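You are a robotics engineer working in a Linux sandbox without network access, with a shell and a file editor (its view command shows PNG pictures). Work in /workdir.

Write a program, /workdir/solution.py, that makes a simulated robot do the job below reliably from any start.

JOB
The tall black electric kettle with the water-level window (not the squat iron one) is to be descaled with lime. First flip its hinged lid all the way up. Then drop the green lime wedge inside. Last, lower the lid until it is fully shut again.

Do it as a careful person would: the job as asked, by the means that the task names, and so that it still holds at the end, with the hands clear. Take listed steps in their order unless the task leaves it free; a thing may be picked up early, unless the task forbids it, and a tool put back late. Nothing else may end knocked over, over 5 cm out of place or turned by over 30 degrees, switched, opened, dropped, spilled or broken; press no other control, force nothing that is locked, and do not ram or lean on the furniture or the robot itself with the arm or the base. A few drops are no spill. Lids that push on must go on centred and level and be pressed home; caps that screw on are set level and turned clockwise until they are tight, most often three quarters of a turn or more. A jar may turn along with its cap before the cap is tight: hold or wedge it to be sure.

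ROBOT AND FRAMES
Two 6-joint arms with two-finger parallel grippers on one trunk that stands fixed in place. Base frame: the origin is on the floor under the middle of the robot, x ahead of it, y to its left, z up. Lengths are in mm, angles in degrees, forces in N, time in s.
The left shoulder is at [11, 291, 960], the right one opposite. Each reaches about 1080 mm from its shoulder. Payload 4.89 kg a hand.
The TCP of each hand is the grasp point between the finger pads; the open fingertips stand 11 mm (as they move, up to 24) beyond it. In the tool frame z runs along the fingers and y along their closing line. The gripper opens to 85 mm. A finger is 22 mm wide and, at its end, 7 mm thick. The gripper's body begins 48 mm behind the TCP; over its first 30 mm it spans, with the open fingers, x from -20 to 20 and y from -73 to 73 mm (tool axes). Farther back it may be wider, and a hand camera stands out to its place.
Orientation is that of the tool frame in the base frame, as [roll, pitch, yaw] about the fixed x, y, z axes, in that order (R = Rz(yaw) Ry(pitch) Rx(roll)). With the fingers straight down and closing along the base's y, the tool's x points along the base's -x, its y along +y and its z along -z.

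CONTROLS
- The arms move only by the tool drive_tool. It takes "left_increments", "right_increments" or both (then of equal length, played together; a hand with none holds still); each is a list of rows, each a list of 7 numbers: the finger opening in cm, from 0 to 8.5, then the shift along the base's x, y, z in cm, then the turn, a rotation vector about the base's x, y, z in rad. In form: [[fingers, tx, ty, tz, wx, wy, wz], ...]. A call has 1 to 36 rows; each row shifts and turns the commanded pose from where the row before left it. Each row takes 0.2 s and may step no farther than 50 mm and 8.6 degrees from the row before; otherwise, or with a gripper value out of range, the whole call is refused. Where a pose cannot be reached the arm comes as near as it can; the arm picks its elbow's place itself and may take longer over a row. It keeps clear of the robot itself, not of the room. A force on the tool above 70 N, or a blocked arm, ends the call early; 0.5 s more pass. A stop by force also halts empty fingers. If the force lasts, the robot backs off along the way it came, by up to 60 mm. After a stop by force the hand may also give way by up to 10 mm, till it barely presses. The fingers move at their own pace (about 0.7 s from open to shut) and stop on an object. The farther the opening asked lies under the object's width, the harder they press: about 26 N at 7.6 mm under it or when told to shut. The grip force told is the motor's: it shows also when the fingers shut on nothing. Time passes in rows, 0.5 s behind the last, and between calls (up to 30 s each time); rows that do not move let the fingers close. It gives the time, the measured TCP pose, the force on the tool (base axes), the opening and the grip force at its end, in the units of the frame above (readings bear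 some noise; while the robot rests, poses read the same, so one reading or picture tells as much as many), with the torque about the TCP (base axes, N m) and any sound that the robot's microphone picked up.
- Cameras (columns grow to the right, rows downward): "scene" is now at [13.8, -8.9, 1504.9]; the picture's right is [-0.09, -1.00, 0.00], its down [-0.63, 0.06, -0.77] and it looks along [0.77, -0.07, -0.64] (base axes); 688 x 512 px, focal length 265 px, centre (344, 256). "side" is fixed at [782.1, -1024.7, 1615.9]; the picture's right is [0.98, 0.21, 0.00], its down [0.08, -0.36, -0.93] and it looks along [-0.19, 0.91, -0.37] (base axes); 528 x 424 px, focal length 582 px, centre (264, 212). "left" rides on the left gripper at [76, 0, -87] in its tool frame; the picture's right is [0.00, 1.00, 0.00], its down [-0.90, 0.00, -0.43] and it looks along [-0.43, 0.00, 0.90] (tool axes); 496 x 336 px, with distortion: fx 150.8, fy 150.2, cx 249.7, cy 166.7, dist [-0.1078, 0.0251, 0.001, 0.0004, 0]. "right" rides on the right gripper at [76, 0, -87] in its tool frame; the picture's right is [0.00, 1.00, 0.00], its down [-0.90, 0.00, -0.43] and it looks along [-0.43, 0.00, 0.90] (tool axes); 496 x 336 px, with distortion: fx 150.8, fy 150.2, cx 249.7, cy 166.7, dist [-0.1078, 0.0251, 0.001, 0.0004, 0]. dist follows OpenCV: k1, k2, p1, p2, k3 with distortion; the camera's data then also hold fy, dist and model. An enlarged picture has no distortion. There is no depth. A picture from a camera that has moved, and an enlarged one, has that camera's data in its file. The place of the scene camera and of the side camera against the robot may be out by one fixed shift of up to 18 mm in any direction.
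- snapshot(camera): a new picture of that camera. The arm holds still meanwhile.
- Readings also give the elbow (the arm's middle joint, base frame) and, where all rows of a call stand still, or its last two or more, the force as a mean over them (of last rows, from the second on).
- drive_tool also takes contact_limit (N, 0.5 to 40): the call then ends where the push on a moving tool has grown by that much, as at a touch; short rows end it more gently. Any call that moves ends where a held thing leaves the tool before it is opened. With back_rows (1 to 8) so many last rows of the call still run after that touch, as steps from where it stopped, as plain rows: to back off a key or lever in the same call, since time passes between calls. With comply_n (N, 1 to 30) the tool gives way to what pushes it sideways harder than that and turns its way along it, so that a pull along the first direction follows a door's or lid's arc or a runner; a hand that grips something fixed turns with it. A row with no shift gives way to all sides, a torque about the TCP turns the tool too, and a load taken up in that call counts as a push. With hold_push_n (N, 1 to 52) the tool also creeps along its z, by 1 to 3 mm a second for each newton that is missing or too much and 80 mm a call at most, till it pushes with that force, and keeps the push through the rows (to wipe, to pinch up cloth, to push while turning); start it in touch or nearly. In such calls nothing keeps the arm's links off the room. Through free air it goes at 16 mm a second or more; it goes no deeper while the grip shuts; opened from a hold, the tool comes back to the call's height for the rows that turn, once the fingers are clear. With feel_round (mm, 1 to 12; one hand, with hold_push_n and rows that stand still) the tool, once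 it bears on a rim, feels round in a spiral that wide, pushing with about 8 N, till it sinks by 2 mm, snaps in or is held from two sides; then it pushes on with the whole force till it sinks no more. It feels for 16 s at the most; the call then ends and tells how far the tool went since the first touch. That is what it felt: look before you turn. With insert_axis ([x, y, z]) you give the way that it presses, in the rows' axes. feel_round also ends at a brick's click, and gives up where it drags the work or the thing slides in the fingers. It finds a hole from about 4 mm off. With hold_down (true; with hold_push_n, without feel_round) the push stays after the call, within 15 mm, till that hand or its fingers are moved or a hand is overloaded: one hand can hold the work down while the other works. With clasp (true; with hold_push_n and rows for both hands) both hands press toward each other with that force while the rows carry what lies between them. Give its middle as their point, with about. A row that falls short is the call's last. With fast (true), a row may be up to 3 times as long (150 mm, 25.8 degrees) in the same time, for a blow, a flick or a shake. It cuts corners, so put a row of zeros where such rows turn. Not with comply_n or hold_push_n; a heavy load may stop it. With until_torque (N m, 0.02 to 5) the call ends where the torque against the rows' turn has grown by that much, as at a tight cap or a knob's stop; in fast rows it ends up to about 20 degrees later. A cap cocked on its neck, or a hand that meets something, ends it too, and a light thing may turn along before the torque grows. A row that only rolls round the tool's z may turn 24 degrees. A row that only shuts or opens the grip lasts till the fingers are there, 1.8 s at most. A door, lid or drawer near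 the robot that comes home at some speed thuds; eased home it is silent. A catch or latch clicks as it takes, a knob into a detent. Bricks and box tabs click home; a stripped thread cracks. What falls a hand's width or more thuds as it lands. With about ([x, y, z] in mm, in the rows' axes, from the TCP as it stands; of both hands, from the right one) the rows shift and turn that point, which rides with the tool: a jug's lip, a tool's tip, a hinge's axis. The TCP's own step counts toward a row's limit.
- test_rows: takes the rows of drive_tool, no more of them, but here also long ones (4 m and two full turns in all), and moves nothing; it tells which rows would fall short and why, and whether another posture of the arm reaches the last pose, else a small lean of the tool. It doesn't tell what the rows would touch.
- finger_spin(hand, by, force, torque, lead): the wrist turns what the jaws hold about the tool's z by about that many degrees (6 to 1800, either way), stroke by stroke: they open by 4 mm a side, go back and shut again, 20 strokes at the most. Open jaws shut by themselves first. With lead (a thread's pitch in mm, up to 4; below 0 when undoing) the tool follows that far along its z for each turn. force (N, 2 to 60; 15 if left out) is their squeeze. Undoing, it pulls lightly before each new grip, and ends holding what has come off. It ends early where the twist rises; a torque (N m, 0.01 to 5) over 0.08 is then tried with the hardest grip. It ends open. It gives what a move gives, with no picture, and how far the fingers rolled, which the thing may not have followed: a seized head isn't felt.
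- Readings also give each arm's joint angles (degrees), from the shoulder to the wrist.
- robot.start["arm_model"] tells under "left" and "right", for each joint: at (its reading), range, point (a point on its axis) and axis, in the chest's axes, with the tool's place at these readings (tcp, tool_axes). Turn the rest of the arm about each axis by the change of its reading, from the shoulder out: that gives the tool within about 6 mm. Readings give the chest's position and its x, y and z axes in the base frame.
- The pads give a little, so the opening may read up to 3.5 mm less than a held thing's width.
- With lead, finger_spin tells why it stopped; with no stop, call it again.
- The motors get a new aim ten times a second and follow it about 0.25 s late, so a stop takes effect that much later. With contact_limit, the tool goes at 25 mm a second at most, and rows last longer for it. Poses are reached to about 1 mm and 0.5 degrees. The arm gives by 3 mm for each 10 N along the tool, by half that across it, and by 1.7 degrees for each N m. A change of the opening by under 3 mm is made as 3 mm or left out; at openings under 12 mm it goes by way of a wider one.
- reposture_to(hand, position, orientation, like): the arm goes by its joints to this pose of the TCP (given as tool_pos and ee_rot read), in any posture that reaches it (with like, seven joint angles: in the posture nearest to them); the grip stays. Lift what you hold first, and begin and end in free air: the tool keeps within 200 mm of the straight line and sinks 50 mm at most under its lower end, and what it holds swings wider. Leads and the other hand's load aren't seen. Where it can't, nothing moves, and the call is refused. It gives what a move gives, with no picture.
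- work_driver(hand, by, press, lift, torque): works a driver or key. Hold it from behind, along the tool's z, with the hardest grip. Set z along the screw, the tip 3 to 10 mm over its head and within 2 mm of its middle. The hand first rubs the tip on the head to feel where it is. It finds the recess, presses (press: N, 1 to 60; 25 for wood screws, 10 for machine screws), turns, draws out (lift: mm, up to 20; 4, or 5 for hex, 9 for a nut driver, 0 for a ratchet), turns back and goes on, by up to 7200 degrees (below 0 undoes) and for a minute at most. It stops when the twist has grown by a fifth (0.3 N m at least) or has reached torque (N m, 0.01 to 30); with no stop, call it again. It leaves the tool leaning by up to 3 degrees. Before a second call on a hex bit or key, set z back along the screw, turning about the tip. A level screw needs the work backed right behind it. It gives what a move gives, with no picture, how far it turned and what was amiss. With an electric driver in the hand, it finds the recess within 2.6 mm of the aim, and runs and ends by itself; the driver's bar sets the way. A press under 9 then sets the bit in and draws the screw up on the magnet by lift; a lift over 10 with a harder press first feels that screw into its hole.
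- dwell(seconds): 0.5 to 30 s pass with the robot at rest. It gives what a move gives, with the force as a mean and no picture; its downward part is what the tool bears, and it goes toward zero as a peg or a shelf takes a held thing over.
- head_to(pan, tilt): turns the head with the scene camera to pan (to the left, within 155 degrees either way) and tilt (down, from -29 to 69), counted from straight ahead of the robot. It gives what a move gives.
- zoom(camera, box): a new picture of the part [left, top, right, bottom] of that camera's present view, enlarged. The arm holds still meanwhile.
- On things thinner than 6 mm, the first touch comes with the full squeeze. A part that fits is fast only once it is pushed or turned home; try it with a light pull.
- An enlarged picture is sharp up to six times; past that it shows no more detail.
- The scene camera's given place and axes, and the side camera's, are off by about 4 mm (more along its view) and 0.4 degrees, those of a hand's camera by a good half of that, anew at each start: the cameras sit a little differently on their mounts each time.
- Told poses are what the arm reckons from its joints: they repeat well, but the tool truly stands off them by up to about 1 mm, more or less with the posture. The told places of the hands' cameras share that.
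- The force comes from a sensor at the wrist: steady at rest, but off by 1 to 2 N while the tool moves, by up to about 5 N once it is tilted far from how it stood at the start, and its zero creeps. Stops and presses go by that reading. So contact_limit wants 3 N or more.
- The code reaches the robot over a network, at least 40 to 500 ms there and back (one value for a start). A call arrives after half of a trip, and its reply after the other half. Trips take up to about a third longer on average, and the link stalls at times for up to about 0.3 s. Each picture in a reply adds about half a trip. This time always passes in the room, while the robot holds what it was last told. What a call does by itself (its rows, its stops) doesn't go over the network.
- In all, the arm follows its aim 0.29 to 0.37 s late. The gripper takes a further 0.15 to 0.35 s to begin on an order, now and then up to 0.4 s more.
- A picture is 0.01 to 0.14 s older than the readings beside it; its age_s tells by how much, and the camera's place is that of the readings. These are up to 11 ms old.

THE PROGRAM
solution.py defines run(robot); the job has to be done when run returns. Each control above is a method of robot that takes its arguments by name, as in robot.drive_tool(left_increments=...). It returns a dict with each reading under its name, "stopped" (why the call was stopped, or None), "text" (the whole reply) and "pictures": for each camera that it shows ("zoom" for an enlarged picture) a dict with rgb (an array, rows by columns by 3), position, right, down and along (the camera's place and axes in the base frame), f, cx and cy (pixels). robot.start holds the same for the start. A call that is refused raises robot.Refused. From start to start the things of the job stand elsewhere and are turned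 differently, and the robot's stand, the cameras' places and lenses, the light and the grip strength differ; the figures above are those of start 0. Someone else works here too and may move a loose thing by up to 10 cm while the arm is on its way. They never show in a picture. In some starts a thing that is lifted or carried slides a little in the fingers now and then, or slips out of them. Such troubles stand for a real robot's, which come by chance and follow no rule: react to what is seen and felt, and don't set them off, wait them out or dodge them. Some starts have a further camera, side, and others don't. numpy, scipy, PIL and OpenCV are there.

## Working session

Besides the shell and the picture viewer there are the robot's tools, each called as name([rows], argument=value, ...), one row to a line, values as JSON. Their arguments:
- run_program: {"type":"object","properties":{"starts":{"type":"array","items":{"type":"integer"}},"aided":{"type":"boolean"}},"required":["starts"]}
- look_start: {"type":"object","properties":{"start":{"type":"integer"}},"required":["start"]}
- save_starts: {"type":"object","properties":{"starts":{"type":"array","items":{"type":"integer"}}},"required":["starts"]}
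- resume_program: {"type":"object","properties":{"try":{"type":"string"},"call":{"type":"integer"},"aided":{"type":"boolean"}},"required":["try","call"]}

Start 0 reads:
t: 0.0
left_tool_pos: [350.2, 167.3, 1317.4]
left_ee_rot: [-180.0, 0.0, 180.0]
left_wrist_force: [0.0, 0.0, 0.0]
left_torque: [0.0, 0.0, 0.0]
left_finger_gap: 85.1
left_finger_force: 0.0
left_joint angles: [20.7, -11.6, 0.0, 73.7, 62.1, 90.0, 20.7]
left_elbow: [-23.1, 443.9, 1376.2]
right_tool_pos: [347.5, -173.3, 1317.9]
right_ee_rot: [179.9, 0.0, 179.9]
right_wrist_force: [0.0, 0.0, 0.0]
right_torque: [0.0, 0.0, 0.0]
right_finger_gap: 85.1
right_finger_force: 0.1
right_joint angles: [19.9, -12.5, 0.0, 74.4, 62.0, 89.9, 20.0]
right_elbow: [-29.0, -445.0, 1375.0]
chest position: [0.1, 0.1, 960.0]
chest axes: [[1.0, -0.0002, 0.0], [0.0002, 1.0, 0.0], [0.0, 0.0, 1.0]]
head pan, tilt: [-5.1, 39.5]
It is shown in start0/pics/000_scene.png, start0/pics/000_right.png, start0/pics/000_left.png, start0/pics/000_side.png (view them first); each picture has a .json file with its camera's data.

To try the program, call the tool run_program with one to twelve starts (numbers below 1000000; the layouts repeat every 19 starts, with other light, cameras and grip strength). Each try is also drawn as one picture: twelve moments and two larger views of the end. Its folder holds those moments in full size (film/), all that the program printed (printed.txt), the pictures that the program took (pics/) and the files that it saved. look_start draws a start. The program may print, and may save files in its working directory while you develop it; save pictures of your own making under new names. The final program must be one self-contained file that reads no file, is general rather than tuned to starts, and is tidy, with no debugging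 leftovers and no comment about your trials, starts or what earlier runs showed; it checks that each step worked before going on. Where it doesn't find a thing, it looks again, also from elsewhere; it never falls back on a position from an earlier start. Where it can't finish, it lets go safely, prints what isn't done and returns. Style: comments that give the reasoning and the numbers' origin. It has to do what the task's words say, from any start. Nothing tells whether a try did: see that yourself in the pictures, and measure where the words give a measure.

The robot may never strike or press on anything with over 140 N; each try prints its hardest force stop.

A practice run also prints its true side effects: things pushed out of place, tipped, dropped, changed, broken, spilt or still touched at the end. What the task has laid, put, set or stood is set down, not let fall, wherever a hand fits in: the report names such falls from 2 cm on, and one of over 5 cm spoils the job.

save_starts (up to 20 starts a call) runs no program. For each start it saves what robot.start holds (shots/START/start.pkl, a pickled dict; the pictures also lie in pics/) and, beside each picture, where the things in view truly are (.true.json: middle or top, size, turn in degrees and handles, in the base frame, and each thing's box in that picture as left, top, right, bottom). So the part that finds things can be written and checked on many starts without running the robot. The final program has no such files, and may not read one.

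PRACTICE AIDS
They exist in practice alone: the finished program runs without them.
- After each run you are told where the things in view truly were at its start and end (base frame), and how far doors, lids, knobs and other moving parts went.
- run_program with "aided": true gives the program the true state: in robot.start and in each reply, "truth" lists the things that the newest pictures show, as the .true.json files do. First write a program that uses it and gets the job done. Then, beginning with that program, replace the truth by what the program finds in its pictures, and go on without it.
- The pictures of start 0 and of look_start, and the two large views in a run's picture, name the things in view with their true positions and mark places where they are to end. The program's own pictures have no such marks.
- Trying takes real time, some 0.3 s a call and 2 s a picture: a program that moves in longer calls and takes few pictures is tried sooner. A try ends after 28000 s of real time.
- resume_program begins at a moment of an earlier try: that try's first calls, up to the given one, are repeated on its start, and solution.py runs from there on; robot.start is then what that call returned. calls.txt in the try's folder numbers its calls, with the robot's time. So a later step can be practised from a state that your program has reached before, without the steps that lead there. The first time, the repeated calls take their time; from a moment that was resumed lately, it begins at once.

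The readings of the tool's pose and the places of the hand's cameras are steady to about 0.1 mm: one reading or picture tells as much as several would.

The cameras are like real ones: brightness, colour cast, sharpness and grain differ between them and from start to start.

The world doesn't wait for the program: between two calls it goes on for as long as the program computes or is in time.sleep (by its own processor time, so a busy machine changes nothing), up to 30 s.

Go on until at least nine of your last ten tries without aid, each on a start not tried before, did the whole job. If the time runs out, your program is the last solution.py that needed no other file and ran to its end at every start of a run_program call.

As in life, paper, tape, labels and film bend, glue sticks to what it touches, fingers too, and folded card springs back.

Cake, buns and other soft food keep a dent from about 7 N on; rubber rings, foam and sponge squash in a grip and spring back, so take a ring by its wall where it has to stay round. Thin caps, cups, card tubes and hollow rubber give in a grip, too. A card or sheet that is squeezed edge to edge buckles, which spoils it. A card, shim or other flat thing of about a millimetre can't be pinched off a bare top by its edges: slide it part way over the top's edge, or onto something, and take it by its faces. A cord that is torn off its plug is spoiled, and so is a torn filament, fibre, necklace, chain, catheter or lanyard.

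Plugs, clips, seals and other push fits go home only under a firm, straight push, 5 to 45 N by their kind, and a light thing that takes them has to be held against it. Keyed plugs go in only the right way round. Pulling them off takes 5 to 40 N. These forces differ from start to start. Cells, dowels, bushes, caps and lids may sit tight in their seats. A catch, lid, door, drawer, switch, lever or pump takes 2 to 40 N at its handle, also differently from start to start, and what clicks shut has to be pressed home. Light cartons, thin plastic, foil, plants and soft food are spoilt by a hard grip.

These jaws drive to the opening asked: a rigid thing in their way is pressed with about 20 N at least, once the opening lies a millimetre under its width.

```bash
cd /workdir; ls -laR . | head -50; cat start0/pics/*.json; nproc; python3 -V; pip list 2>/dev/null
```

```text
.:
total 16
drwxr-xr-x  4 agent agent 4096 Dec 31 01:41 .
drwxr-xr-x 22 root  root  4096 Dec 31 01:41 ..
drwxr-xr-x  2 agent agent 4096 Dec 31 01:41 pics
drwxr-xr-x  3 agent agent 4096 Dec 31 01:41 start0

./pics:
total 8
drwxr-xr-x 2 agent agent 4096 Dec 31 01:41 .
drwxr-xr-x 4 agent agent 4096 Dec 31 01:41 ..

./start0:
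total 12
drwxr-xr-x 3 agent agent 4096 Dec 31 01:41 .
drwxr-xr-x 4 agent agent 4096 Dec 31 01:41 ..
drwxr-xr-x 2 agent agent 4096 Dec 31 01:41 pics

./start0/pics:
total 1372
drwxr-xr-x 2 agent agent   4096 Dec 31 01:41 .
drwxr-xr-x 3 agent agent   4096 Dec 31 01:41 ..
-rw-r--r-- 1 agent agent    267 Jan  1  1970 000_left.json
-rw-r--r-- 1 agent agent 247393 Jan  1  1970 000_left.png
-rw-r--r-- 1 agent agent    271 Jan  1  1970 000_right.json
-rw-r--r-- 1 agent agent 207284 Jan  1  1970 000_right.png
-rw-r--r-- 1 agent agent    193 Jan  1  1970 000_scene.json
-rw-r--r-- 1 agent agent 542357 Jan  1  1970 000_scene.png
-rw-r--r-- 1 agent agent    196 Jan  1  1970 000_side.json
-rw-r--r-- 1 agent agent 374158 Jan  1  1970 000_side.png
{"position": [274.6, 167.4, 1404.3], "right": [-0.002, 1.0, 0.0008], "down": [0.9019, 0.0015, 0.432], "along": [0.432, 0.0016, -0.9019], "f": 150.8, "cx": 249.7, "cy": 166.7, "fy": 150.2, "dist": [-0.1078, 0.0251, 0.001, 0.0004, 0], "model": "radial", "age_s": 0.032}{"position": [271.5, -174.1, 1406.5], "right": [0.0009, 1.0, 0.0037], "down": [0.9011, -0.0024, 0.4335], "along": [0.4335, 0.0029, -0.9011], "f": 150.8, "cx": 249.7, "cy": 166.7, "fy": 150.2, "dist": [-0.1078, 0.0251, 0.001, 0.0004, 0], "model": "radial", "age_s": 0.031}{"position": [13.8, -8.9, 1504.9], "right": [-0.0889, -0.996, 0.0], "down": [-0.633, 0.0565, -0.7721], "along": [0.7691, -0.0686, -0.6355], "f": 265.3, "cx": 344.0, "cy": 256.0, "age_s": 0.025}{"position": [782.1, -1024.7, 1615.9], "right": [0.9779, 0.2091, 0.0], "down": [0.0779, -0.3645, -0.9279], "along": [-0.194, 0.9074, -0.3728], "f": 582.5, "cx": 264.0, "cy": 212.0, "age_s": 0.045}2
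Python 3.13.15
```

View /workdir/start0/pics/000_scene.png

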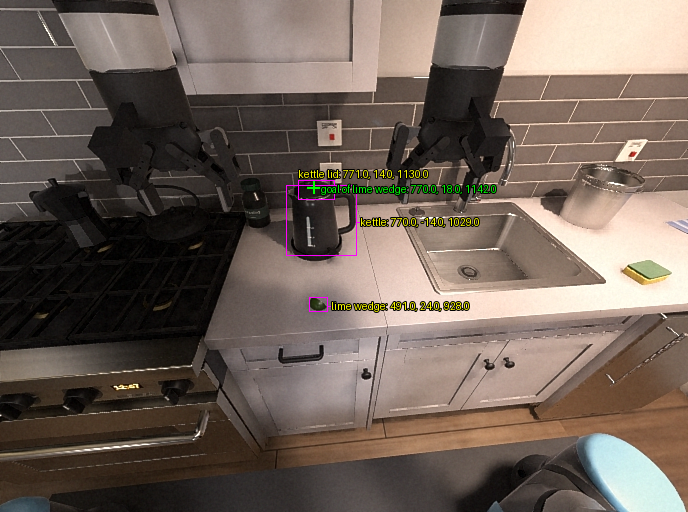

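View /workdir/start0/pics/000_side.png

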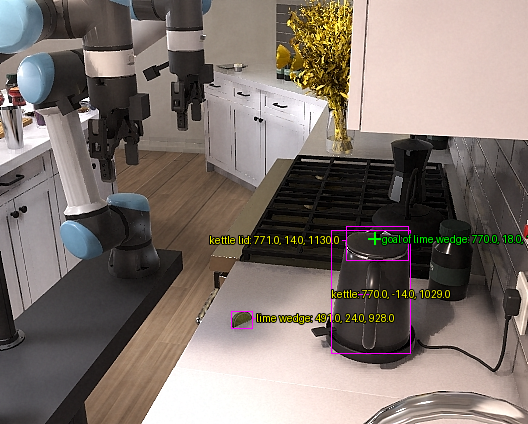

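View /workdir/start0/pics/000_left.png

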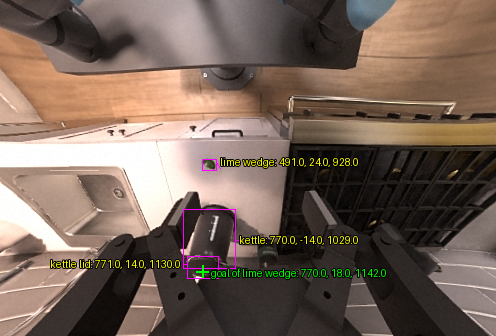

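View /workdir/start0/pics/000_right.png

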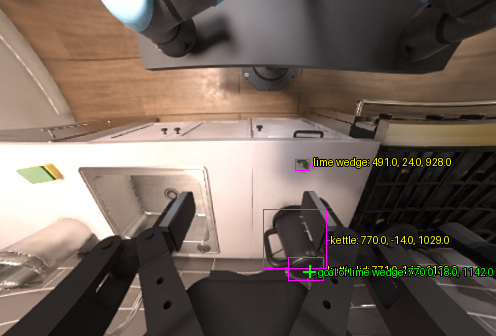

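save_starts(starts=[0,1,2,3,4,5,6,7,8,9,10,11,12,13,14,15,16,17,18])

```text
shots/0: start.pkl, pics/000_scene.true.json, pics/000_right.true.json, pics/000_left.true.json, pics/000_side.true.json
shots/1: start.pkl, pics/000_scene.true.json, pics/000_right.true.json, pics/000_left.true.json, pics/000_side.true.json
shots/2: start.pkl, pics/000_scene.true.json, pics/000_right.true.json, pics/000_left.true.json, pics/000_side.true.json
shots/3: start.pkl, pics/000_scene.true.json, pics/000_right.true.json, pics/000_left.true.json, pics/000_side.true.json
shots/4: start.pkl, pics/000_scene.true.json, pics/000_right.true.json, pics/000_left.true.json, pics/000_side.true.json
shots/5: start.pkl, pics/000_scene.true.json, pics/000_right.true.json, pics/000_left.true.json, pics/000_side.true.json
shots/6: start.pkl, pics/000_scene.true.json, pics/000_right.true.json, pics/000_left.true.json, pics/000_side.true.json
shots/7: start.pkl, pics/000_scene.true.json, pics/000_right.true.json, pics/000_left.true.json, pics/000_side.true.json
shots/8: start.pkl, pics/000_scene.true.json, pics/000_right.true.json, pics/000_left.true.json, pics/000_side.true.json
shots/9: start.pkl, pics/000_scene.true.json, pics/000_right.true.json, pics/000_left.true.json, pics/000_side.true.json
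shots/10: start.pkl, pics/000_scene.true.json, pics/000_right.true.json, pics/000_left.true.json, pics/000_side.true.json
shots/11: start.pkl, pics/000_scene.true.json, pics/000_right.true.json, pics/000_left.true.json, pics/000_side.true.json
shots/12: start.pkl, pics/000_scene.true.json, pics/000_right.true.json, pics/000_left.true.json, pics/000_side.true.json
shots/13: start.pkl, pics/000_scene.true.json, pics/000_right.true.json, pics/000_left.true.json, pics/000_side.true.json
shots/14: start.pkl, pics/000_scene.true.json, pics/000_right.true.json, pics/000_left.true.json, pics/000_side.true.json
shots/15: start.pkl, pics/000_scene.true.json, pics/000_right.true.json, pics/000_left.true.json, pics/000_side.true.json
shots/16: start.pkl, pics/000_scene.true.json, pics/000_right.true.json, pics/000_left.true.json, pics/000_side.true.json
shots/17: start.pkl, pics/000_scene.true.json, pics/000_right.true.json, pics/000_left.true.json, pics/000_side.true.json
shots/18: start.pkl, pics/000_scene.true.json, pics/000_right.true.json, pics/000_left.true.json, pics/000_side.true.json
```

```bash
cd /workdir; ls shots/0 shots/0/pics; cat shots/0/pics/000_scene.true.json; echo; python3 -c "
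import pickle
d=pickle.load(open('shots/0/start.pkl','rb'))
for k,v in d.items():
    if k=='pictures':
        for c,p in v.items(): print(c,{a:(b if a!='rgb' else b.shape) for a,b in p.items()})
    else: print(k,repr(v))
"; python3 -c "
import numpy,scipy,cv2,PIL;print(numpy.__version__,scipy.__version__,cv2.__version__,PIL.__version__)"; python3 -c "import matplotlib"; python3 -c "import torch"; python3 -c "import sklearn"; free -g
```

```text
shots/0:
pics
start.pkl

shots/0/pics:
000_left.json
000_left.png
000_left.true.json
000_right.json
000_right.png
000_right.true.json
000_scene.json
000_scene.png
000_scene.true.json
000_side.json
000_side.png
000_side.true.json
{"time_s": 0.0, "things": [{"name": "kettle lid", "centre": [771.0, 14.0, 1130.0], "handles": [[770.0, 31.0, 1153.0]], "moves": "turns", "axis": [1.0, 0.0, 0.0], "pivot": [770.0, -44.0, 1130.0], "now": -0.0, "shut_open": [0.0, 82.0], "box": [298, 180, 334, 199]}, {"name": "lime wedge", "centre": [491.0, 24.0, 928.0], "size": [54.0, 26.0, 25.0], "yaw": -126.0, "tilt": 0, "foot_top_z": [915.0, 940.0], "box": [309, 297, 327, 311]}, {"name": "kettle", "centre": [770.0, -14.0, 1029.0], "size": [219.0, 156.0, 196.0], "yaw": -90.0, "tilt": 0, "foot_top_z": [931.0, 1127.0], "handles": [[770.0, -107.0, 1044.0]], "box": [286, 185, 356, 255]}]}
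stopped None
text 't: 0.0\nleft_tool_pos: [350.2, 167.3, 1317.4]\nleft_ee_rot: [-180.0, 0.0, 180.0]\nleft_wrist_force: [0.0, 0.0, 0.0]\nleft_torque: [0.0, 0.0, 0.0]\nleft_finger_gap: 85.1\nleft_finger_force: 0.0\nleft_joint angles: [20.7, -11.6, 0.0, 73.7, 62.1, 90.0, 20.7]\nleft_elbow: [-23.1, 443.9, 1376.2]\nright_tool_pos: [347.5, -173.3, 1317.9]\nright_ee_rot: [179.9, 0.0, 179.9]\nright_wrist_force: [0.0, 0.0, 0.0]\nright_torque: [0.0, 0.0, 0.0]\nright_finger_gap: 85.1\nright_finger_force: 0.1\nright_joint angles: [19.9, -12.5, 0.0, 74.4, 62.0, 89.9, 20.0]\nright_elbow: [-29.0, -445.0, 1375.0]\nchest position: [0.1, 0.1, 960.0]\nchest axes: [[1.0, -0.0002, 0.0], [0.0002, 1.0, 0.0], [0.0, 0.0, 1.0]]\nhead pan, tilt: [-5.1, 39.5]'
t 0.0
left_tool_pos [350.2, 167.3, 1317.4]
left_ee_rot [-180.0, 0.0, 180.0]
left_wrist_force [0.0, 0.0, 0.0]
left_torque [0.0, 0.0, 0.0]
left_finger_gap 85.1
left_finger_force 0.0
left_joint angles [20.7, -11.6, 0.0, 73.7, 62.1, 90.0, 20.7]
left_elbow [-23.1, 443.9, 1376.2]
right_tool_pos [347.5, -173.3, 1317.9]
right_ee_rot [179.9, 0.0, 179.9]
right_wrist_force [0.0, 0.0, 0.0]
right_torque [0.0, 0.0, 0.0]
right_finger_gap 85.1
right_finger_force 0.1
right_joint angles [19.9, -12.5, 0.0, 74.4, 62.0, 89.9, 20.0]
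right_elbow [-29.0, -445.0, 1375.0]
chest position [0.1, 0.1, 960.0]
chest axes [[1.0, -0.0002, 0.0], [0.0002, 1.0, 0.0], [0.0, 0.0, 1.0]]
head pan, tilt [-5.1, 39.5]
scene {'position': array([  13.8,   -8.9, 1504.9]), 'right': array([-0.0889, -0.996 ,  0.    ]), 'down': array([-0.633 ,  0.0565, -0.7721]), 'along': array([ 0.7691, -0.0686, -0.6355]), 'f': 265.3, 'cx': 344.0, 'cy': 256.0, 'age_s': 0.025, 'rgb': (512, 688, 3)}
right {'position': array([ 271.5, -174.1, 1406.5]), 'right': array([9.0e-04, 1.0e+00, 3.7e-03]), 'down': array([ 0.9011, -0.0024,  0.4335]), 'along': array([ 0.4335,  0.0029, -0.9011]), 'f': 150.8, 'cx': 249.7, 'cy': 166.7, 'fy': 150.2, 'dist': array([-0.1078,  0.0251,  0.001 ,  0.0004,  0.    ]), 'model': 'radial', 'age_s': 0.031, 'rgb': (336, 496, 3)}
left {'position': array([ 274.6,  167.4, 1404.3]), 'right': array([-2.e-03,  1.e+00,  8.e-04]), 'down': array([0.9019, 0.0015, 0.432 ]), 'along': array([ 0.432 ,  0.0016, -0.9019]), 'f': 150.8, 'cx': 249.7, 'cy': 166.7, 'fy': 150.2, 'dist': array([-0.1078,  0.0251,  0.001 ,  0.0004,  0.    ]), 'model': 'radial', 'age_s': 0.032, 'rgb': (336, 496, 3)}
side {'position': array([  782.1, -1024.7,  1615.9]), 'right': array([0.9779, 0.2091, 0.    ]), 'down': array([ 0.0779, -0.3645, -0.9279]), 'along': array([-0.194 ,  0.9074, -0.3728]), 'f': 582.5, 'cx': 264.0, 'cy': 212.0, 'age_s': 0.045, 'rgb': (424, 528, 3)}
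arm_model {'left': {'at': [20.66, -11.63, 0.0, 73.73, 62.07, 89.96, 20.7], 'range': [[-170.0, 170.0], [-95.0, 112.0], [0.0, 0.0], [2.0, 164.0], [-66.0, 273.0], [-170.0, 170.0], [-175.0, 175.0]], 'point': [[60.0, 420.0, 0.0], [11.3, 290.9, 0.0], [11.3, 290.9, 0.0], [-22.6, 443.7, 416.3], [301.5, 321.4, 599.7], [256.7, 202.6, 599.7], [350.2, 167.3, 499.6]], 'axis': [[0.0, 0.0, -1.0], [0.3528, 0.9357, 0.0], [0.0, 0.0, 0.0], [0.3528, 0.9357, 0.0], [-0.3528, -0.9357, 0.0], [0.9357, -0.3528, -0.0005], [0.0007, 0.0004, 1.0]], 'slides': [False, False, False, False, False, False, False], 'tcp': [350.1, 167.2, 357.6], 'tool_axes': [[-1.0, -0.0006, 0.0007], [-0.0006, 1.0, -0.0004], [-0.0007, -0.0004, -1.0]]}, 'right': {'at': [19.85, -12.48, 0.0, 74.36, 61.97, 89.89, 19.98], 'range': [[-170.0, 170.0], [-95.0, 112.0], [0.0, 0.0], [2.0, 164.0], [-66.0, 273.0], [-170.0, 170.0], [-175.0, 175.0]], 'point': [[60.0, -420.0, 0.0], [13.1, -290.2, 0.0], [13.1, -290.2, 0.0], [-28.8, -444.6, 415.0], [296.4, -327.2, 599.7], [253.3, -207.8, 599.7], [347.4, -173.6, 499.9]], 'axis': [[0.0, 0.0, 1.0], [-0.3396, 0.9406, 0.0], [0.0, 0.0, 0.0], [-0.3396, 0.9406, 0.0], [0.3396, -0.9406, 0.0], [-0.9406, -0.3396, -0.0016], [0.0009, 0.0024, -1.0]], 'slides': [False, False, False, False, False, False, False], 'tcp': [347.5, -173.2, 357.8], 'tool_axes': [[-1.0, 0.0022, -0.0009], [0.0022, 1.0, 0.0024], [0.0009, 0.0024, -1.0]]}}
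2.3.5 1.16.1 4.12.0 12.3.0
               total        used        free      shared  buff/cache   available
Mem:               3           0           3           0           0           3
Swap:              0           0           0Traceback (most recent call last):
  File "<string>", line 1, in <module>
    import matplotlib
ModuleNotFoundError: No module named 'matplotlib'
Traceback (most recent call last):
  File "<string>", line 1, in <module>
    import torch
ModuleNotFoundError: No module named 'torch'
Traceback (most recent call last):
  File "<string>", line 1, in <module>
    import sklearn
ModuleNotFoundError: No module named 'sklearn'
```

```bash
cd /workdir; mkdir -p dev; cat > dev/ov.py <<'E'
import pickle,json,numpy as np,cv2
ims=[];sides=[]
for s in range(19):
    d=pickle.load(open(f'shots/{s}/start.pkl','rb'))
    t=json.load(open(f'shots/{s}/pics/000_scene.true.json'))
    print(s,list(d['pictures']),d['left_tool_pos'],d['right_tool_pos'],d['head pan, tilt'],d['chest position'],d['pictures']['scene']['position'],d['pictures']['scene']['f'],d['pictures']['left']['f'])
    for th in t['things']:
        th.pop('box'); print('    ',th)
    im=d['pictures']['scene']['rgb'].copy()
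    cv2.putText(im,str(s),(10,30),0,1,(255,255,0),2)
    ims.append(im)
for k in range(0,19,4):
    g=ims[k:k+4]
    while len(g)<4:g.append(np.zeros_like(ims[0]))
    cv2.imwrite(f'dev/ov{k//4}.png',np.vstack([np.hstack(g[:2]),np.hstack(g[2:])])[...,::-1])
E
python3 dev/ov.py
```

```text
0 ['scene', 'right', 'left', 'side'] [350.2, 167.3, 1317.4] [347.5, -173.3, 1317.9] [-5.1, 39.5] [0.1, 0.1, 960.0] [  13.8   -8.9 1504.9] 265.3 150.8
     {'name': 'kettle lid', 'centre': [771.0, 14.0, 1130.0], 'handles': [[770.0, 31.0, 1153.0]], 'moves': 'turns', 'axis': [1.0, 0.0, 0.0], 'pivot': [770.0, -44.0, 1130.0], 'now': -0.0, 'shut_open': [0.0, 82.0]}
     {'name': 'lime wedge', 'centre': [491.0, 24.0, 928.0], 'size': [54.0, 26.0, 25.0], 'yaw': -126.0, 'tilt': 0, 'foot_top_z': [915.0, 940.0]}
     {'name': 'kettle', 'centre': [770.0, -14.0, 1029.0], 'size': [219.0, 156.0, 196.0], 'yaw': -90.0, 'tilt': 0, 'foot_top_z': [931.0, 1127.0], 'handles': [[770.0, -107.0, 1044.0]]}
1 ['scene', 'right', 'left', 'side'] [350.9, 166.1, 1318.0] [352.5, -161.4, 1318.1] [-3.9, 42.7] [-0.1, 0.1, 959.9] [  11.    -6.6 1499.3] 262.0 150.8
     {'name': 'kettle lid', 'centre': [871.0, 14.0, 1130.0], 'handles': [[870.0, 31.0, 1153.0]], 'moves': 'turns', 'axis': [1.0, 0.0, 0.0], 'pivot': [870.0, -44.0, 1130.0], 'now': -0.0, 'shut_open': [0.0, 82.0]}
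     {'name': 'lime wedge', 'centre': [623.0, 79.0, 928.0], 'size': [54.0, 26.0, 25.0], 'yaw': -104.0, 'tilt': 0, 'foot_top_z': [915.0, 940.0]}
     {'name': 'kettle', 'centre': [870.0, -14.0, 1029.0], 'size': [219.0, 156.0, 196.0], 'yaw': -90.0, 'tilt': 0, 'foot_top_z': [931.0, 1127.0], 'handles': [[870.0, -107.0, 1044.0]]}
2 ['scene', 'right', 'left', 'side'] [336.9, 192.7, 1317.7] [372.8, -105.7, 1317.4] [17.6, 39.2] [0.0, 0.1, 960.1] [   9.7   30.4 1505.4] 279.4 150.8
     {'name': 'kettle lid', 'centre': [771.0, 15.0, 1130.0], 'handles': [[770.0, 31.0, 1153.0]], 'moves': 'turns', 'axis': [1.0, 0.0, 0.0], 'pivot': [770.0, -44.0, 1130.0], 'now': -0.0, 'shut_open': [0.0, 82.0]}
     {'name': 'lime wedge', 'centre': [752.0, 225.0, 928.0], 'size': [54.0, 26.0, 25.0], 'yaw': -136.0, 'tilt': 0, 'foot_top_z': [915.0, 940.0]}
     {'name': 'kettle', 'centre': [770.0, -13.0, 1029.0], 'size': [219.0, 156.0, 196.0], 'yaw': -90.0, 'tilt': 0, 'foot_top_z': [931.0, 1127.0], 'handles': [[770.0, -107.0, 1044.0]]}
3 ['scene', 'right', 'left', 'side'] [337.9, 191.1, 1368.9] [356.0, -154.0, 1317.4] [17.7, 42.8] [0.1, -0.0, 960.0] [   6.5   29.6 1499.1] 271.4 150.8
     {'name': 'kettle lid', 'centre': [871.0, 14.0, 1130.0], 'handles': [[870.0, 31.0, 1153.0]], 'moves': 'turns', 'axis': [1.0, 0.0, 0.0], 'pivot': [870.0, -44.0, 1130.0], 'now': -0.0, 'shut_open': [0.0, 82.0]}
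     {'name': 'lime wedge', 'centre': [658.0, 203.0, 928.0], 'size': [54.0, 26.0, 25.0], 'yaw': -89.0, 'tilt': 0, 'foot_top_z': [915.0, 940.0]}
     {'name': 'kettle', 'centre': [870.0, -14.0, 1029.0], 'size': [219.0, 156.0, 196.0], 'yaw': -90.0, 'tilt': 0, 'foot_top_z': [931.0, 1127.0], 'handles': [[870.0, -107.0, 1044.0]]}
4 ['scene', 'right', 'left', 'side'] [366.2, 128.2, 1368.2] [357.5, -150.6, 1317.6] [-8.8, 39.4] [0.0, 0.0, 960.0] [  13.1  -15.4 1504.9] 312.9 150.8
     {'name': 'kettle lid', 'centre': [870.0, -86.0, 1130.0], 'handles': [[870.0, -69.0, 1153.0]], 'moves': 'turns', 'axis': [1.0, 0.0, 0.0], 'pivot': [870.0, -144.0, 1130.0], 'now': -0.0, 'shut_open': [0.0, 82.0]}
     {'name': 'lime wedge', 'centre': [682.0, 65.0, 928.0], 'size': [54.0, 26.0, 25.0], 'yaw': -107.0, 'tilt': 0, 'foot_top_z': [915.0, 940.0]}
     {'name': 'kettle', 'centre': [870.0, -114.0, 1029.0], 'size': [219.0, 156.0, 196.0], 'yaw': -90.0, 'tilt': 0, 'foot_top_z': [931.0, 1127.0], 'handles': [[870.0, -207.0, 1044.0]]}
5 ['scene', 'right', 'left', 'side'] [343.7, 179.9, 1317.8] [372.2, -108.5, 1317.6] [11.5, 35.7] [0.1, 0.1, 959.9] [  15.3   20.6 1511.6] 350.7 150.8
     {'name': 'kettle lid', 'centre': [871.0, 15.0, 1130.0], 'handles': [[870.0, 31.0, 1153.0]], 'moves': 'turns', 'axis': [1.0, 0.0, 0.0], 'pivot': [870.0, -44.0, 1130.0], 'now': -0.0, 'shut_open': [0.0, 82.0]}
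     {'name': 'lime wedge', 'centre': [625.0, 213.0, 928.0], 'size': [54.0, 26.0, 25.0], 'yaw': -52.0, 'tilt': 0, 'foot_top_z': [915.0, 940.0]}
     {'name': 'kettle', 'centre': [870.0, -13.0, 1029.0], 'size': [219.0, 156.0, 196.0], 'yaw': -90.0, 'tilt': 0, 'foot_top_z': [931.0, 1127.0], 'handles': [[870.0, -107.0, 1044.0]]}
6 ['scene', 'right', 'left', 'side'] [357.2, 153.2, 1378.1] [362.7, -139.8, 1318.0] [-0.2, 32.2] [-0.0, -0.0, 960.2] [ 1.980e+01 -4.000e-01  1.518e+03] 298.0 150.8
     {'name': 'kettle lid', 'centre': [771.0, -36.0, 1130.0], 'handles': [[770.0, -19.0, 1153.0]], 'moves': 'turns', 'axis': [1.0, 0.0, 0.0], 'pivot': [770.0, -94.0, 1130.0], 'now': -0.0, 'shut_open': [0.0, 82.0]}
     {'name': 'lime wedge', 'centre': [509.0, 59.0, 928.0], 'size': [54.0, 26.0, 25.0], 'yaw': -82.0, 'tilt': 0, 'foot_top_z': [915.0, 940.0]}
     {'name': 'kettle', 'centre': [770.0, -64.0, 1029.0], 'size': [219.0, 156.0, 196.0], 'yaw': -90.0, 'tilt': 0, 'foot_top_z': [931.0, 1127.0], 'handles': [[770.0, -157.0, 1044.0]]}
7 ['scene', 'right', 'left', 'side'] [332.9, 199.4, 1317.7] [353.7, -159.7, 1366.6] [-5.7, 34.0] [-0.0, -0.2, 960.1] [  18.   -10.5 1514.5] 354.9 150.8
     {'name': 'kettle lid', 'centre': [771.0, 14.0, 1130.0], 'handles': [[770.0, 31.0, 1153.0]], 'moves': 'turns', 'axis': [1.0, 0.0, 0.0], 'pivot': [770.0, -44.0, 1130.0], 'now': -0.0, 'shut_open': [0.0, 82.0]}
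     {'name': 'lime wedge', 'centre': [489.0, 188.0, 928.0], 'size': [54.0, 26.0, 25.0], 'yaw': -53.0, 'tilt': 0, 'foot_top_z': [915.0, 940.0]}
     {'name': 'kettle', 'centre': [770.0, -14.0, 1029.0], 'size': [219.0, 156.0, 196.0], 'yaw': -90.0, 'tilt': 0, 'foot_top_z': [931.0, 1127.0], 'handles': [[770.0, -107.0, 1044.0]]}
8 ['scene', 'right', 'left', 'side'] [349.8, 167.9, 1317.6] [346.6, -174.8, 1317.8] [11.0, 33.1] [-0.0, -0.1, 960.0] [  17.3   20.1 1516.4] 256.8 150.8
     {'name': 'kettle lid', 'centre': [821.0, -36.0, 1130.0], 'handles': [[820.0, -19.0, 1153.0]], 'moves': 'turns', 'axis': [1.0, 0.0, 0.0], 'pivot': [820.0, -94.0, 1130.0], 'now': -0.0, 'shut_open': [0.0, 82.0]}
     {'name': 'lime wedge', 'centre': [618.0, 167.0, 928.0], 'size': [54.0, 26.0, 25.0], 'yaw': 38.0, 'tilt': 0, 'foot_top_z': [915.0, 940.0]}
     {'name': 'kettle', 'centre': [820.0, -64.0, 1029.0], 'size': [219.0, 156.0, 196.0], 'yaw': -90.0, 'tilt': 0, 'foot_top_z': [931.0, 1127.0], 'handles': [[820.0, -157.0, 1044.0]]}
9 ['scene', 'right', 'left', 'side'] [350.5, 164.6, 1317.7] [332.3, -200.1, 1317.8] [7.2, 36.3] [-0.0, -0.0, 959.9] [  16.    12.9 1510.4] 327.9 150.8
     {'name': 'kettle lid', 'centre': [820.0, -86.0, 1130.0], 'handles': [[820.0, -69.0, 1153.0]], 'moves': 'turns', 'axis': [1.0, 0.0, 0.0], 'pivot': [820.0, -144.0, 1130.0], 'now': -0.0, 'shut_open': [0.0, 82.0]}
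     {'name': 'lime wedge', 'centre': [683.0, 166.0, 928.0], 'size': [54.0, 26.0, 25.0], 'yaw': 166.0, 'tilt': 0, 'foot_top_z': [915.0, 940.0]}
     {'name': 'kettle', 'centre': [820.0, -114.0, 1029.0], 'size': [219.0, 156.0, 196.0], 'yaw': -90.0, 'tilt': 0, 'foot_top_z': [931.0, 1127.0], 'handles': [[820.0, -207.0, 1044.0]]}
10 ['scene', 'right', 'left', 'side'] [367.5, 123.1, 1350.2] [351.5, -163.6, 1317.4] [-0.2, 31.1] [-0.1, 0.1, 960.1] [ 2.04e+01 -3.00e-01  1.52e+03] 262.8 150.8
     {'name': 'kettle lid', 'centre': [821.0, -36.0, 1130.0], 'handles': [[820.0, -19.0, 1153.0]], 'moves': 'turns', 'axis': [1.0, 0.0, 0.0], 'pivot': [820.0, -94.0, 1130.0], 'now': -0.0, 'shut_open': [0.0, 82.0]}
     {'name': 'lime wedge', 'centre': [637.0, 53.0, 928.0], 'size': [54.0, 26.0, 25.0], 'yaw': 45.0, 'tilt': 0, 'foot_top_z': [915.0, 940.0]}
     {'name': 'kettle', 'centre': [820.0, -64.0, 1029.0], 'size': [219.0, 156.0, 196.0], 'yaw': -90.0, 'tilt': 0, 'foot_top_z': [931.0, 1127.0], 'handles': [[820.0, -157.0, 1044.0]]}
11 ['scene', 'right', 'left', 'side'] [345.5, 176.9, 1317.8] [371.0, -114.6, 1364.4] [17.3, 31.9] [-0.0, 0.0, 959.8] [  15.2   31.5 1518.6] 345.0 150.8
     {'name': 'kettle lid', 'centre': [821.0, 14.0, 1130.0], 'handles': [[820.0, 31.0, 1153.0]], 'moves': 'turns', 'axis': [1.0, 0.0, 0.0], 'pivot': [820.0, -44.0, 1130.0], 'now': -0.0, 'shut_open': [0.0, 82.0]}
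     {'name': 'lime wedge', 'centre': [517.0, 268.0, 928.0], 'size': [54.0, 26.0, 25.0], 'yaw': -94.0, 'tilt': 0, 'foot_top_z': [915.0, 940.0]}
     {'name': 'kettle', 'centre': [820.0, -14.0, 1029.0], 'size': [219.0, 156.0, 196.0], 'yaw': -90.0, 'tilt': 0, 'foot_top_z': [931.0, 1127.0], 'handles': [[820.0, -107.0, 1044.0]]}
12 ['scene', 'right', 'left', 'side'] [341.6, 184.7, 1317.3] [363.1, -138.8, 1372.1] [-4.8, 38.0] [0.1, -0.1, 960.2] [  15.1   -8.4 1507.5] 257.2 150.8
     {'name': 'kettle lid', 'centre': [821.0, 14.0, 1130.0], 'handles': [[820.0, 31.0, 1153.0]], 'moves': 'turns', 'axis': [1.0, 0.0, 0.0], 'pivot': [820.0, -44.0, 1130.0], 'now': -0.0, 'shut_open': [0.0, 82.0]}
     {'name': 'lime wedge', 'centre': [788.0, 238.0, 928.0], 'size': [54.0, 26.0, 25.0], 'yaw': 49.0, 'tilt': 0, 'foot_top_z': [915.0, 940.0]}
     {'name': 'kettle', 'centre': [820.0, -14.0, 1029.0], 'size': [219.0, 156.0, 196.0], 'yaw': -90.0, 'tilt': 0, 'foot_top_z': [931.0, 1127.0], 'handles': [[820.0, -107.0, 1044.0]]}
13 ['scene', 'right', 'left', 'side'] [370.6, 116.1, 1317.5] [357.2, -151.2, 1317.6] [-16.0, 28.6] [0.1, 0.1, 960.1] [  17.7  -29.9 1524.7] 335.6 150.8
     {'name': 'kettle lid', 'centre': [820.0, -86.0, 1130.0], 'handles': [[820.0, -69.0, 1153.0]], 'moves': 'turns', 'axis': [1.0, 0.0, 0.0], 'pivot': [820.0, -144.0, 1130.0], 'now': -0.0, 'shut_open': [0.0, 82.0]}
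     {'name': 'lime wedge', 'centre': [638.0, 40.0, 928.0], 'size': [54.0, 26.0, 25.0], 'yaw': 170.0, 'tilt': 0, 'foot_top_z': [915.0, 940.0]}
     {'name': 'kettle', 'centre': [820.0, -114.0, 1029.0], 'size': [219.0, 156.0, 196.0], 'yaw': -90.0, 'tilt': 0, 'foot_top_z': [931.0, 1127.0], 'handles': [[820.0, -207.0, 1044.0]]}
14 ['scene', 'right', 'left', 'side'] [361.1, 141.3, 1318.3] [344.1, -178.7, 1380.4] [-10.6, 24.8] [-0.1, 0.1, 959.9] [  21.8  -20.1 1531.8] 315.2 150.8
     {'name': 'kettle lid', 'centre': [871.0, -36.0, 1130.0], 'handles': [[870.0, -19.0, 1153.0]], 'moves': 'turns', 'axis': [1.0, 0.0, 0.0], 'pivot': [870.0, -94.0, 1130.0], 'now': -0.0, 'shut_open': [0.0, 82.0]}
     {'name': 'lime wedge', 'centre': [705.0, 87.0, 928.0], 'size': [54.0, 26.0, 25.0], 'yaw': -126.0, 'tilt': 0, 'foot_top_z': [915.0, 940.0]}
     {'name': 'kettle', 'centre': [870.0, -64.0, 1029.0], 'size': [219.0, 156.0, 196.0], 'yaw': -90.0, 'tilt': 0, 'foot_top_z': [931.0, 1127.0], 'handles': [[870.0, -157.0, 1044.0]]}
15 ['scene', 'right', 'left', 'side'] [348.8, 169.1, 1318.0] [359.8, -145.7, 1317.5] [-13.1, 37.1] [-0.1, 0.0, 960.0] [  13.6  -23.2 1509.1] 263.7 150.8
     {'name': 'kettle lid', 'centre': [821.0, -36.0, 1130.0], 'handles': [[820.0, -19.0, 1153.0]], 'moves': 'turns', 'axis': [1.0, 0.0, 0.0], 'pivot': [820.0, -94.0, 1130.0], 'now': -0.0, 'shut_open': [0.0, 82.0]}
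     {'name': 'lime wedge', 'centre': [590.0, 57.0, 928.0], 'size': [54.0, 26.0, 25.0], 'yaw': -160.0, 'tilt': 0, 'foot_top_z': [915.0, 940.0]}
     {'name': 'kettle', 'centre': [820.0, -64.0, 1029.0], 'size': [219.0, 156.0, 196.0], 'yaw': -90.0, 'tilt': 0, 'foot_top_z': [931.0, 1127.0], 'handles': [[820.0, -157.0, 1044.0]]}
16 ['scene', 'right', 'left', 'side'] [349.0, 170.2, 1317.3] [353.5, -159.9, 1348.9] [-4.4, 33.6] [-0.0, -0.1, 960.2] [  18.5   -8.  1515.3] 310.0 150.8
     {'name': 'kettle lid', 'centre': [771.0, -36.0, 1130.0], 'handles': [[770.0, -19.0, 1153.0]], 'moves': 'turns', 'axis': [1.0, 0.0, 0.0], 'pivot': [770.0, -94.0, 1130.0], 'now': -0.0, 'shut_open': [0.0, 82.0]}
     {'name': 'lime wedge', 'centre': [592.0, 73.0, 928.0], 'size': [54.0, 26.0, 25.0], 'yaw': -135.0, 'tilt': 0, 'foot_top_z': [915.0, 940.0]}
     {'name': 'kettle', 'centre': [770.0, -64.0, 1029.0], 'size': [219.0, 156.0, 196.0], 'yaw': -90.0, 'tilt': 0, 'foot_top_z': [931.0, 1127.0], 'handles': [[770.0, -157.0, 1044.0]]}
17 ['scene', 'right', 'left', 'side'] [346.6, 174.5, 1347.2] [336.6, -192.6, 1352.6] [2.9, 30.3] [-0.0, 0.1, 960.0] [  20.8    5.4 1521.4] 354.1 150.8
     {'name': 'kettle lid', 'centre': [871.0, -36.0, 1130.0], 'handles': [[870.0, -19.0, 1153.0]], 'moves': 'turns', 'axis': [1.0, 0.0, 0.0], 'pivot': [870.0, -94.0, 1130.0], 'now': -0.0, 'shut_open': [0.0, 82.0]}
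     {'name': 'lime wedge', 'centre': [886.0, 109.0, 928.0], 'size': [54.0, 26.0, 25.0], 'yaw': 142.0, 'tilt': 0, 'foot_top_z': [915.0, 940.0]}
     {'name': 'kettle', 'centre': [870.0, -64.0, 1029.0], 'size': [219.0, 156.0, 196.0], 'yaw': -90.0, 'tilt': 0, 'foot_top_z': [931.0, 1127.0], 'handles': [[870.0, -157.0, 1044.0]]}
18 ['scene', 'right', 'left', 'side'] [380.3, 79.8, 1317.6] [348.5, -168.6, 1372.4] [-18.8, 38.9] [0.1, -0.0, 960.0] [   9.4  -32.6 1506. ] 354.4 150.8
     {'name': 'kettle lid', 'centre': [820.0, -86.0, 1130.0], 'handles': [[820.0, -69.0, 1153.0]], 'moves': 'turns', 'axis': [1.0, 0.0, 0.0], 'pivot': [820.0, -144.0, 1130.0], 'now': -0.0, 'shut_open': [0.0, 82.0]}
     {'name': 'lime wedge', 'centre': [643.0, 11.0, 928.0], 'size': [54.0, 26.0, 25.0], 'yaw': 150.0, 'tilt': 0, 'foot_top_z': [915.0, 940.0]}
     {'name': 'kettle', 'centre': [820.0, -114.0, 1029.0], 'size': [219.0, 156.0, 196.0], 'yaw': -90.0, 'tilt': 0, 'foot_top_z': [931.0, 1127.0], 'handles': [[820.0, -207.0, 1044.0]]}
```

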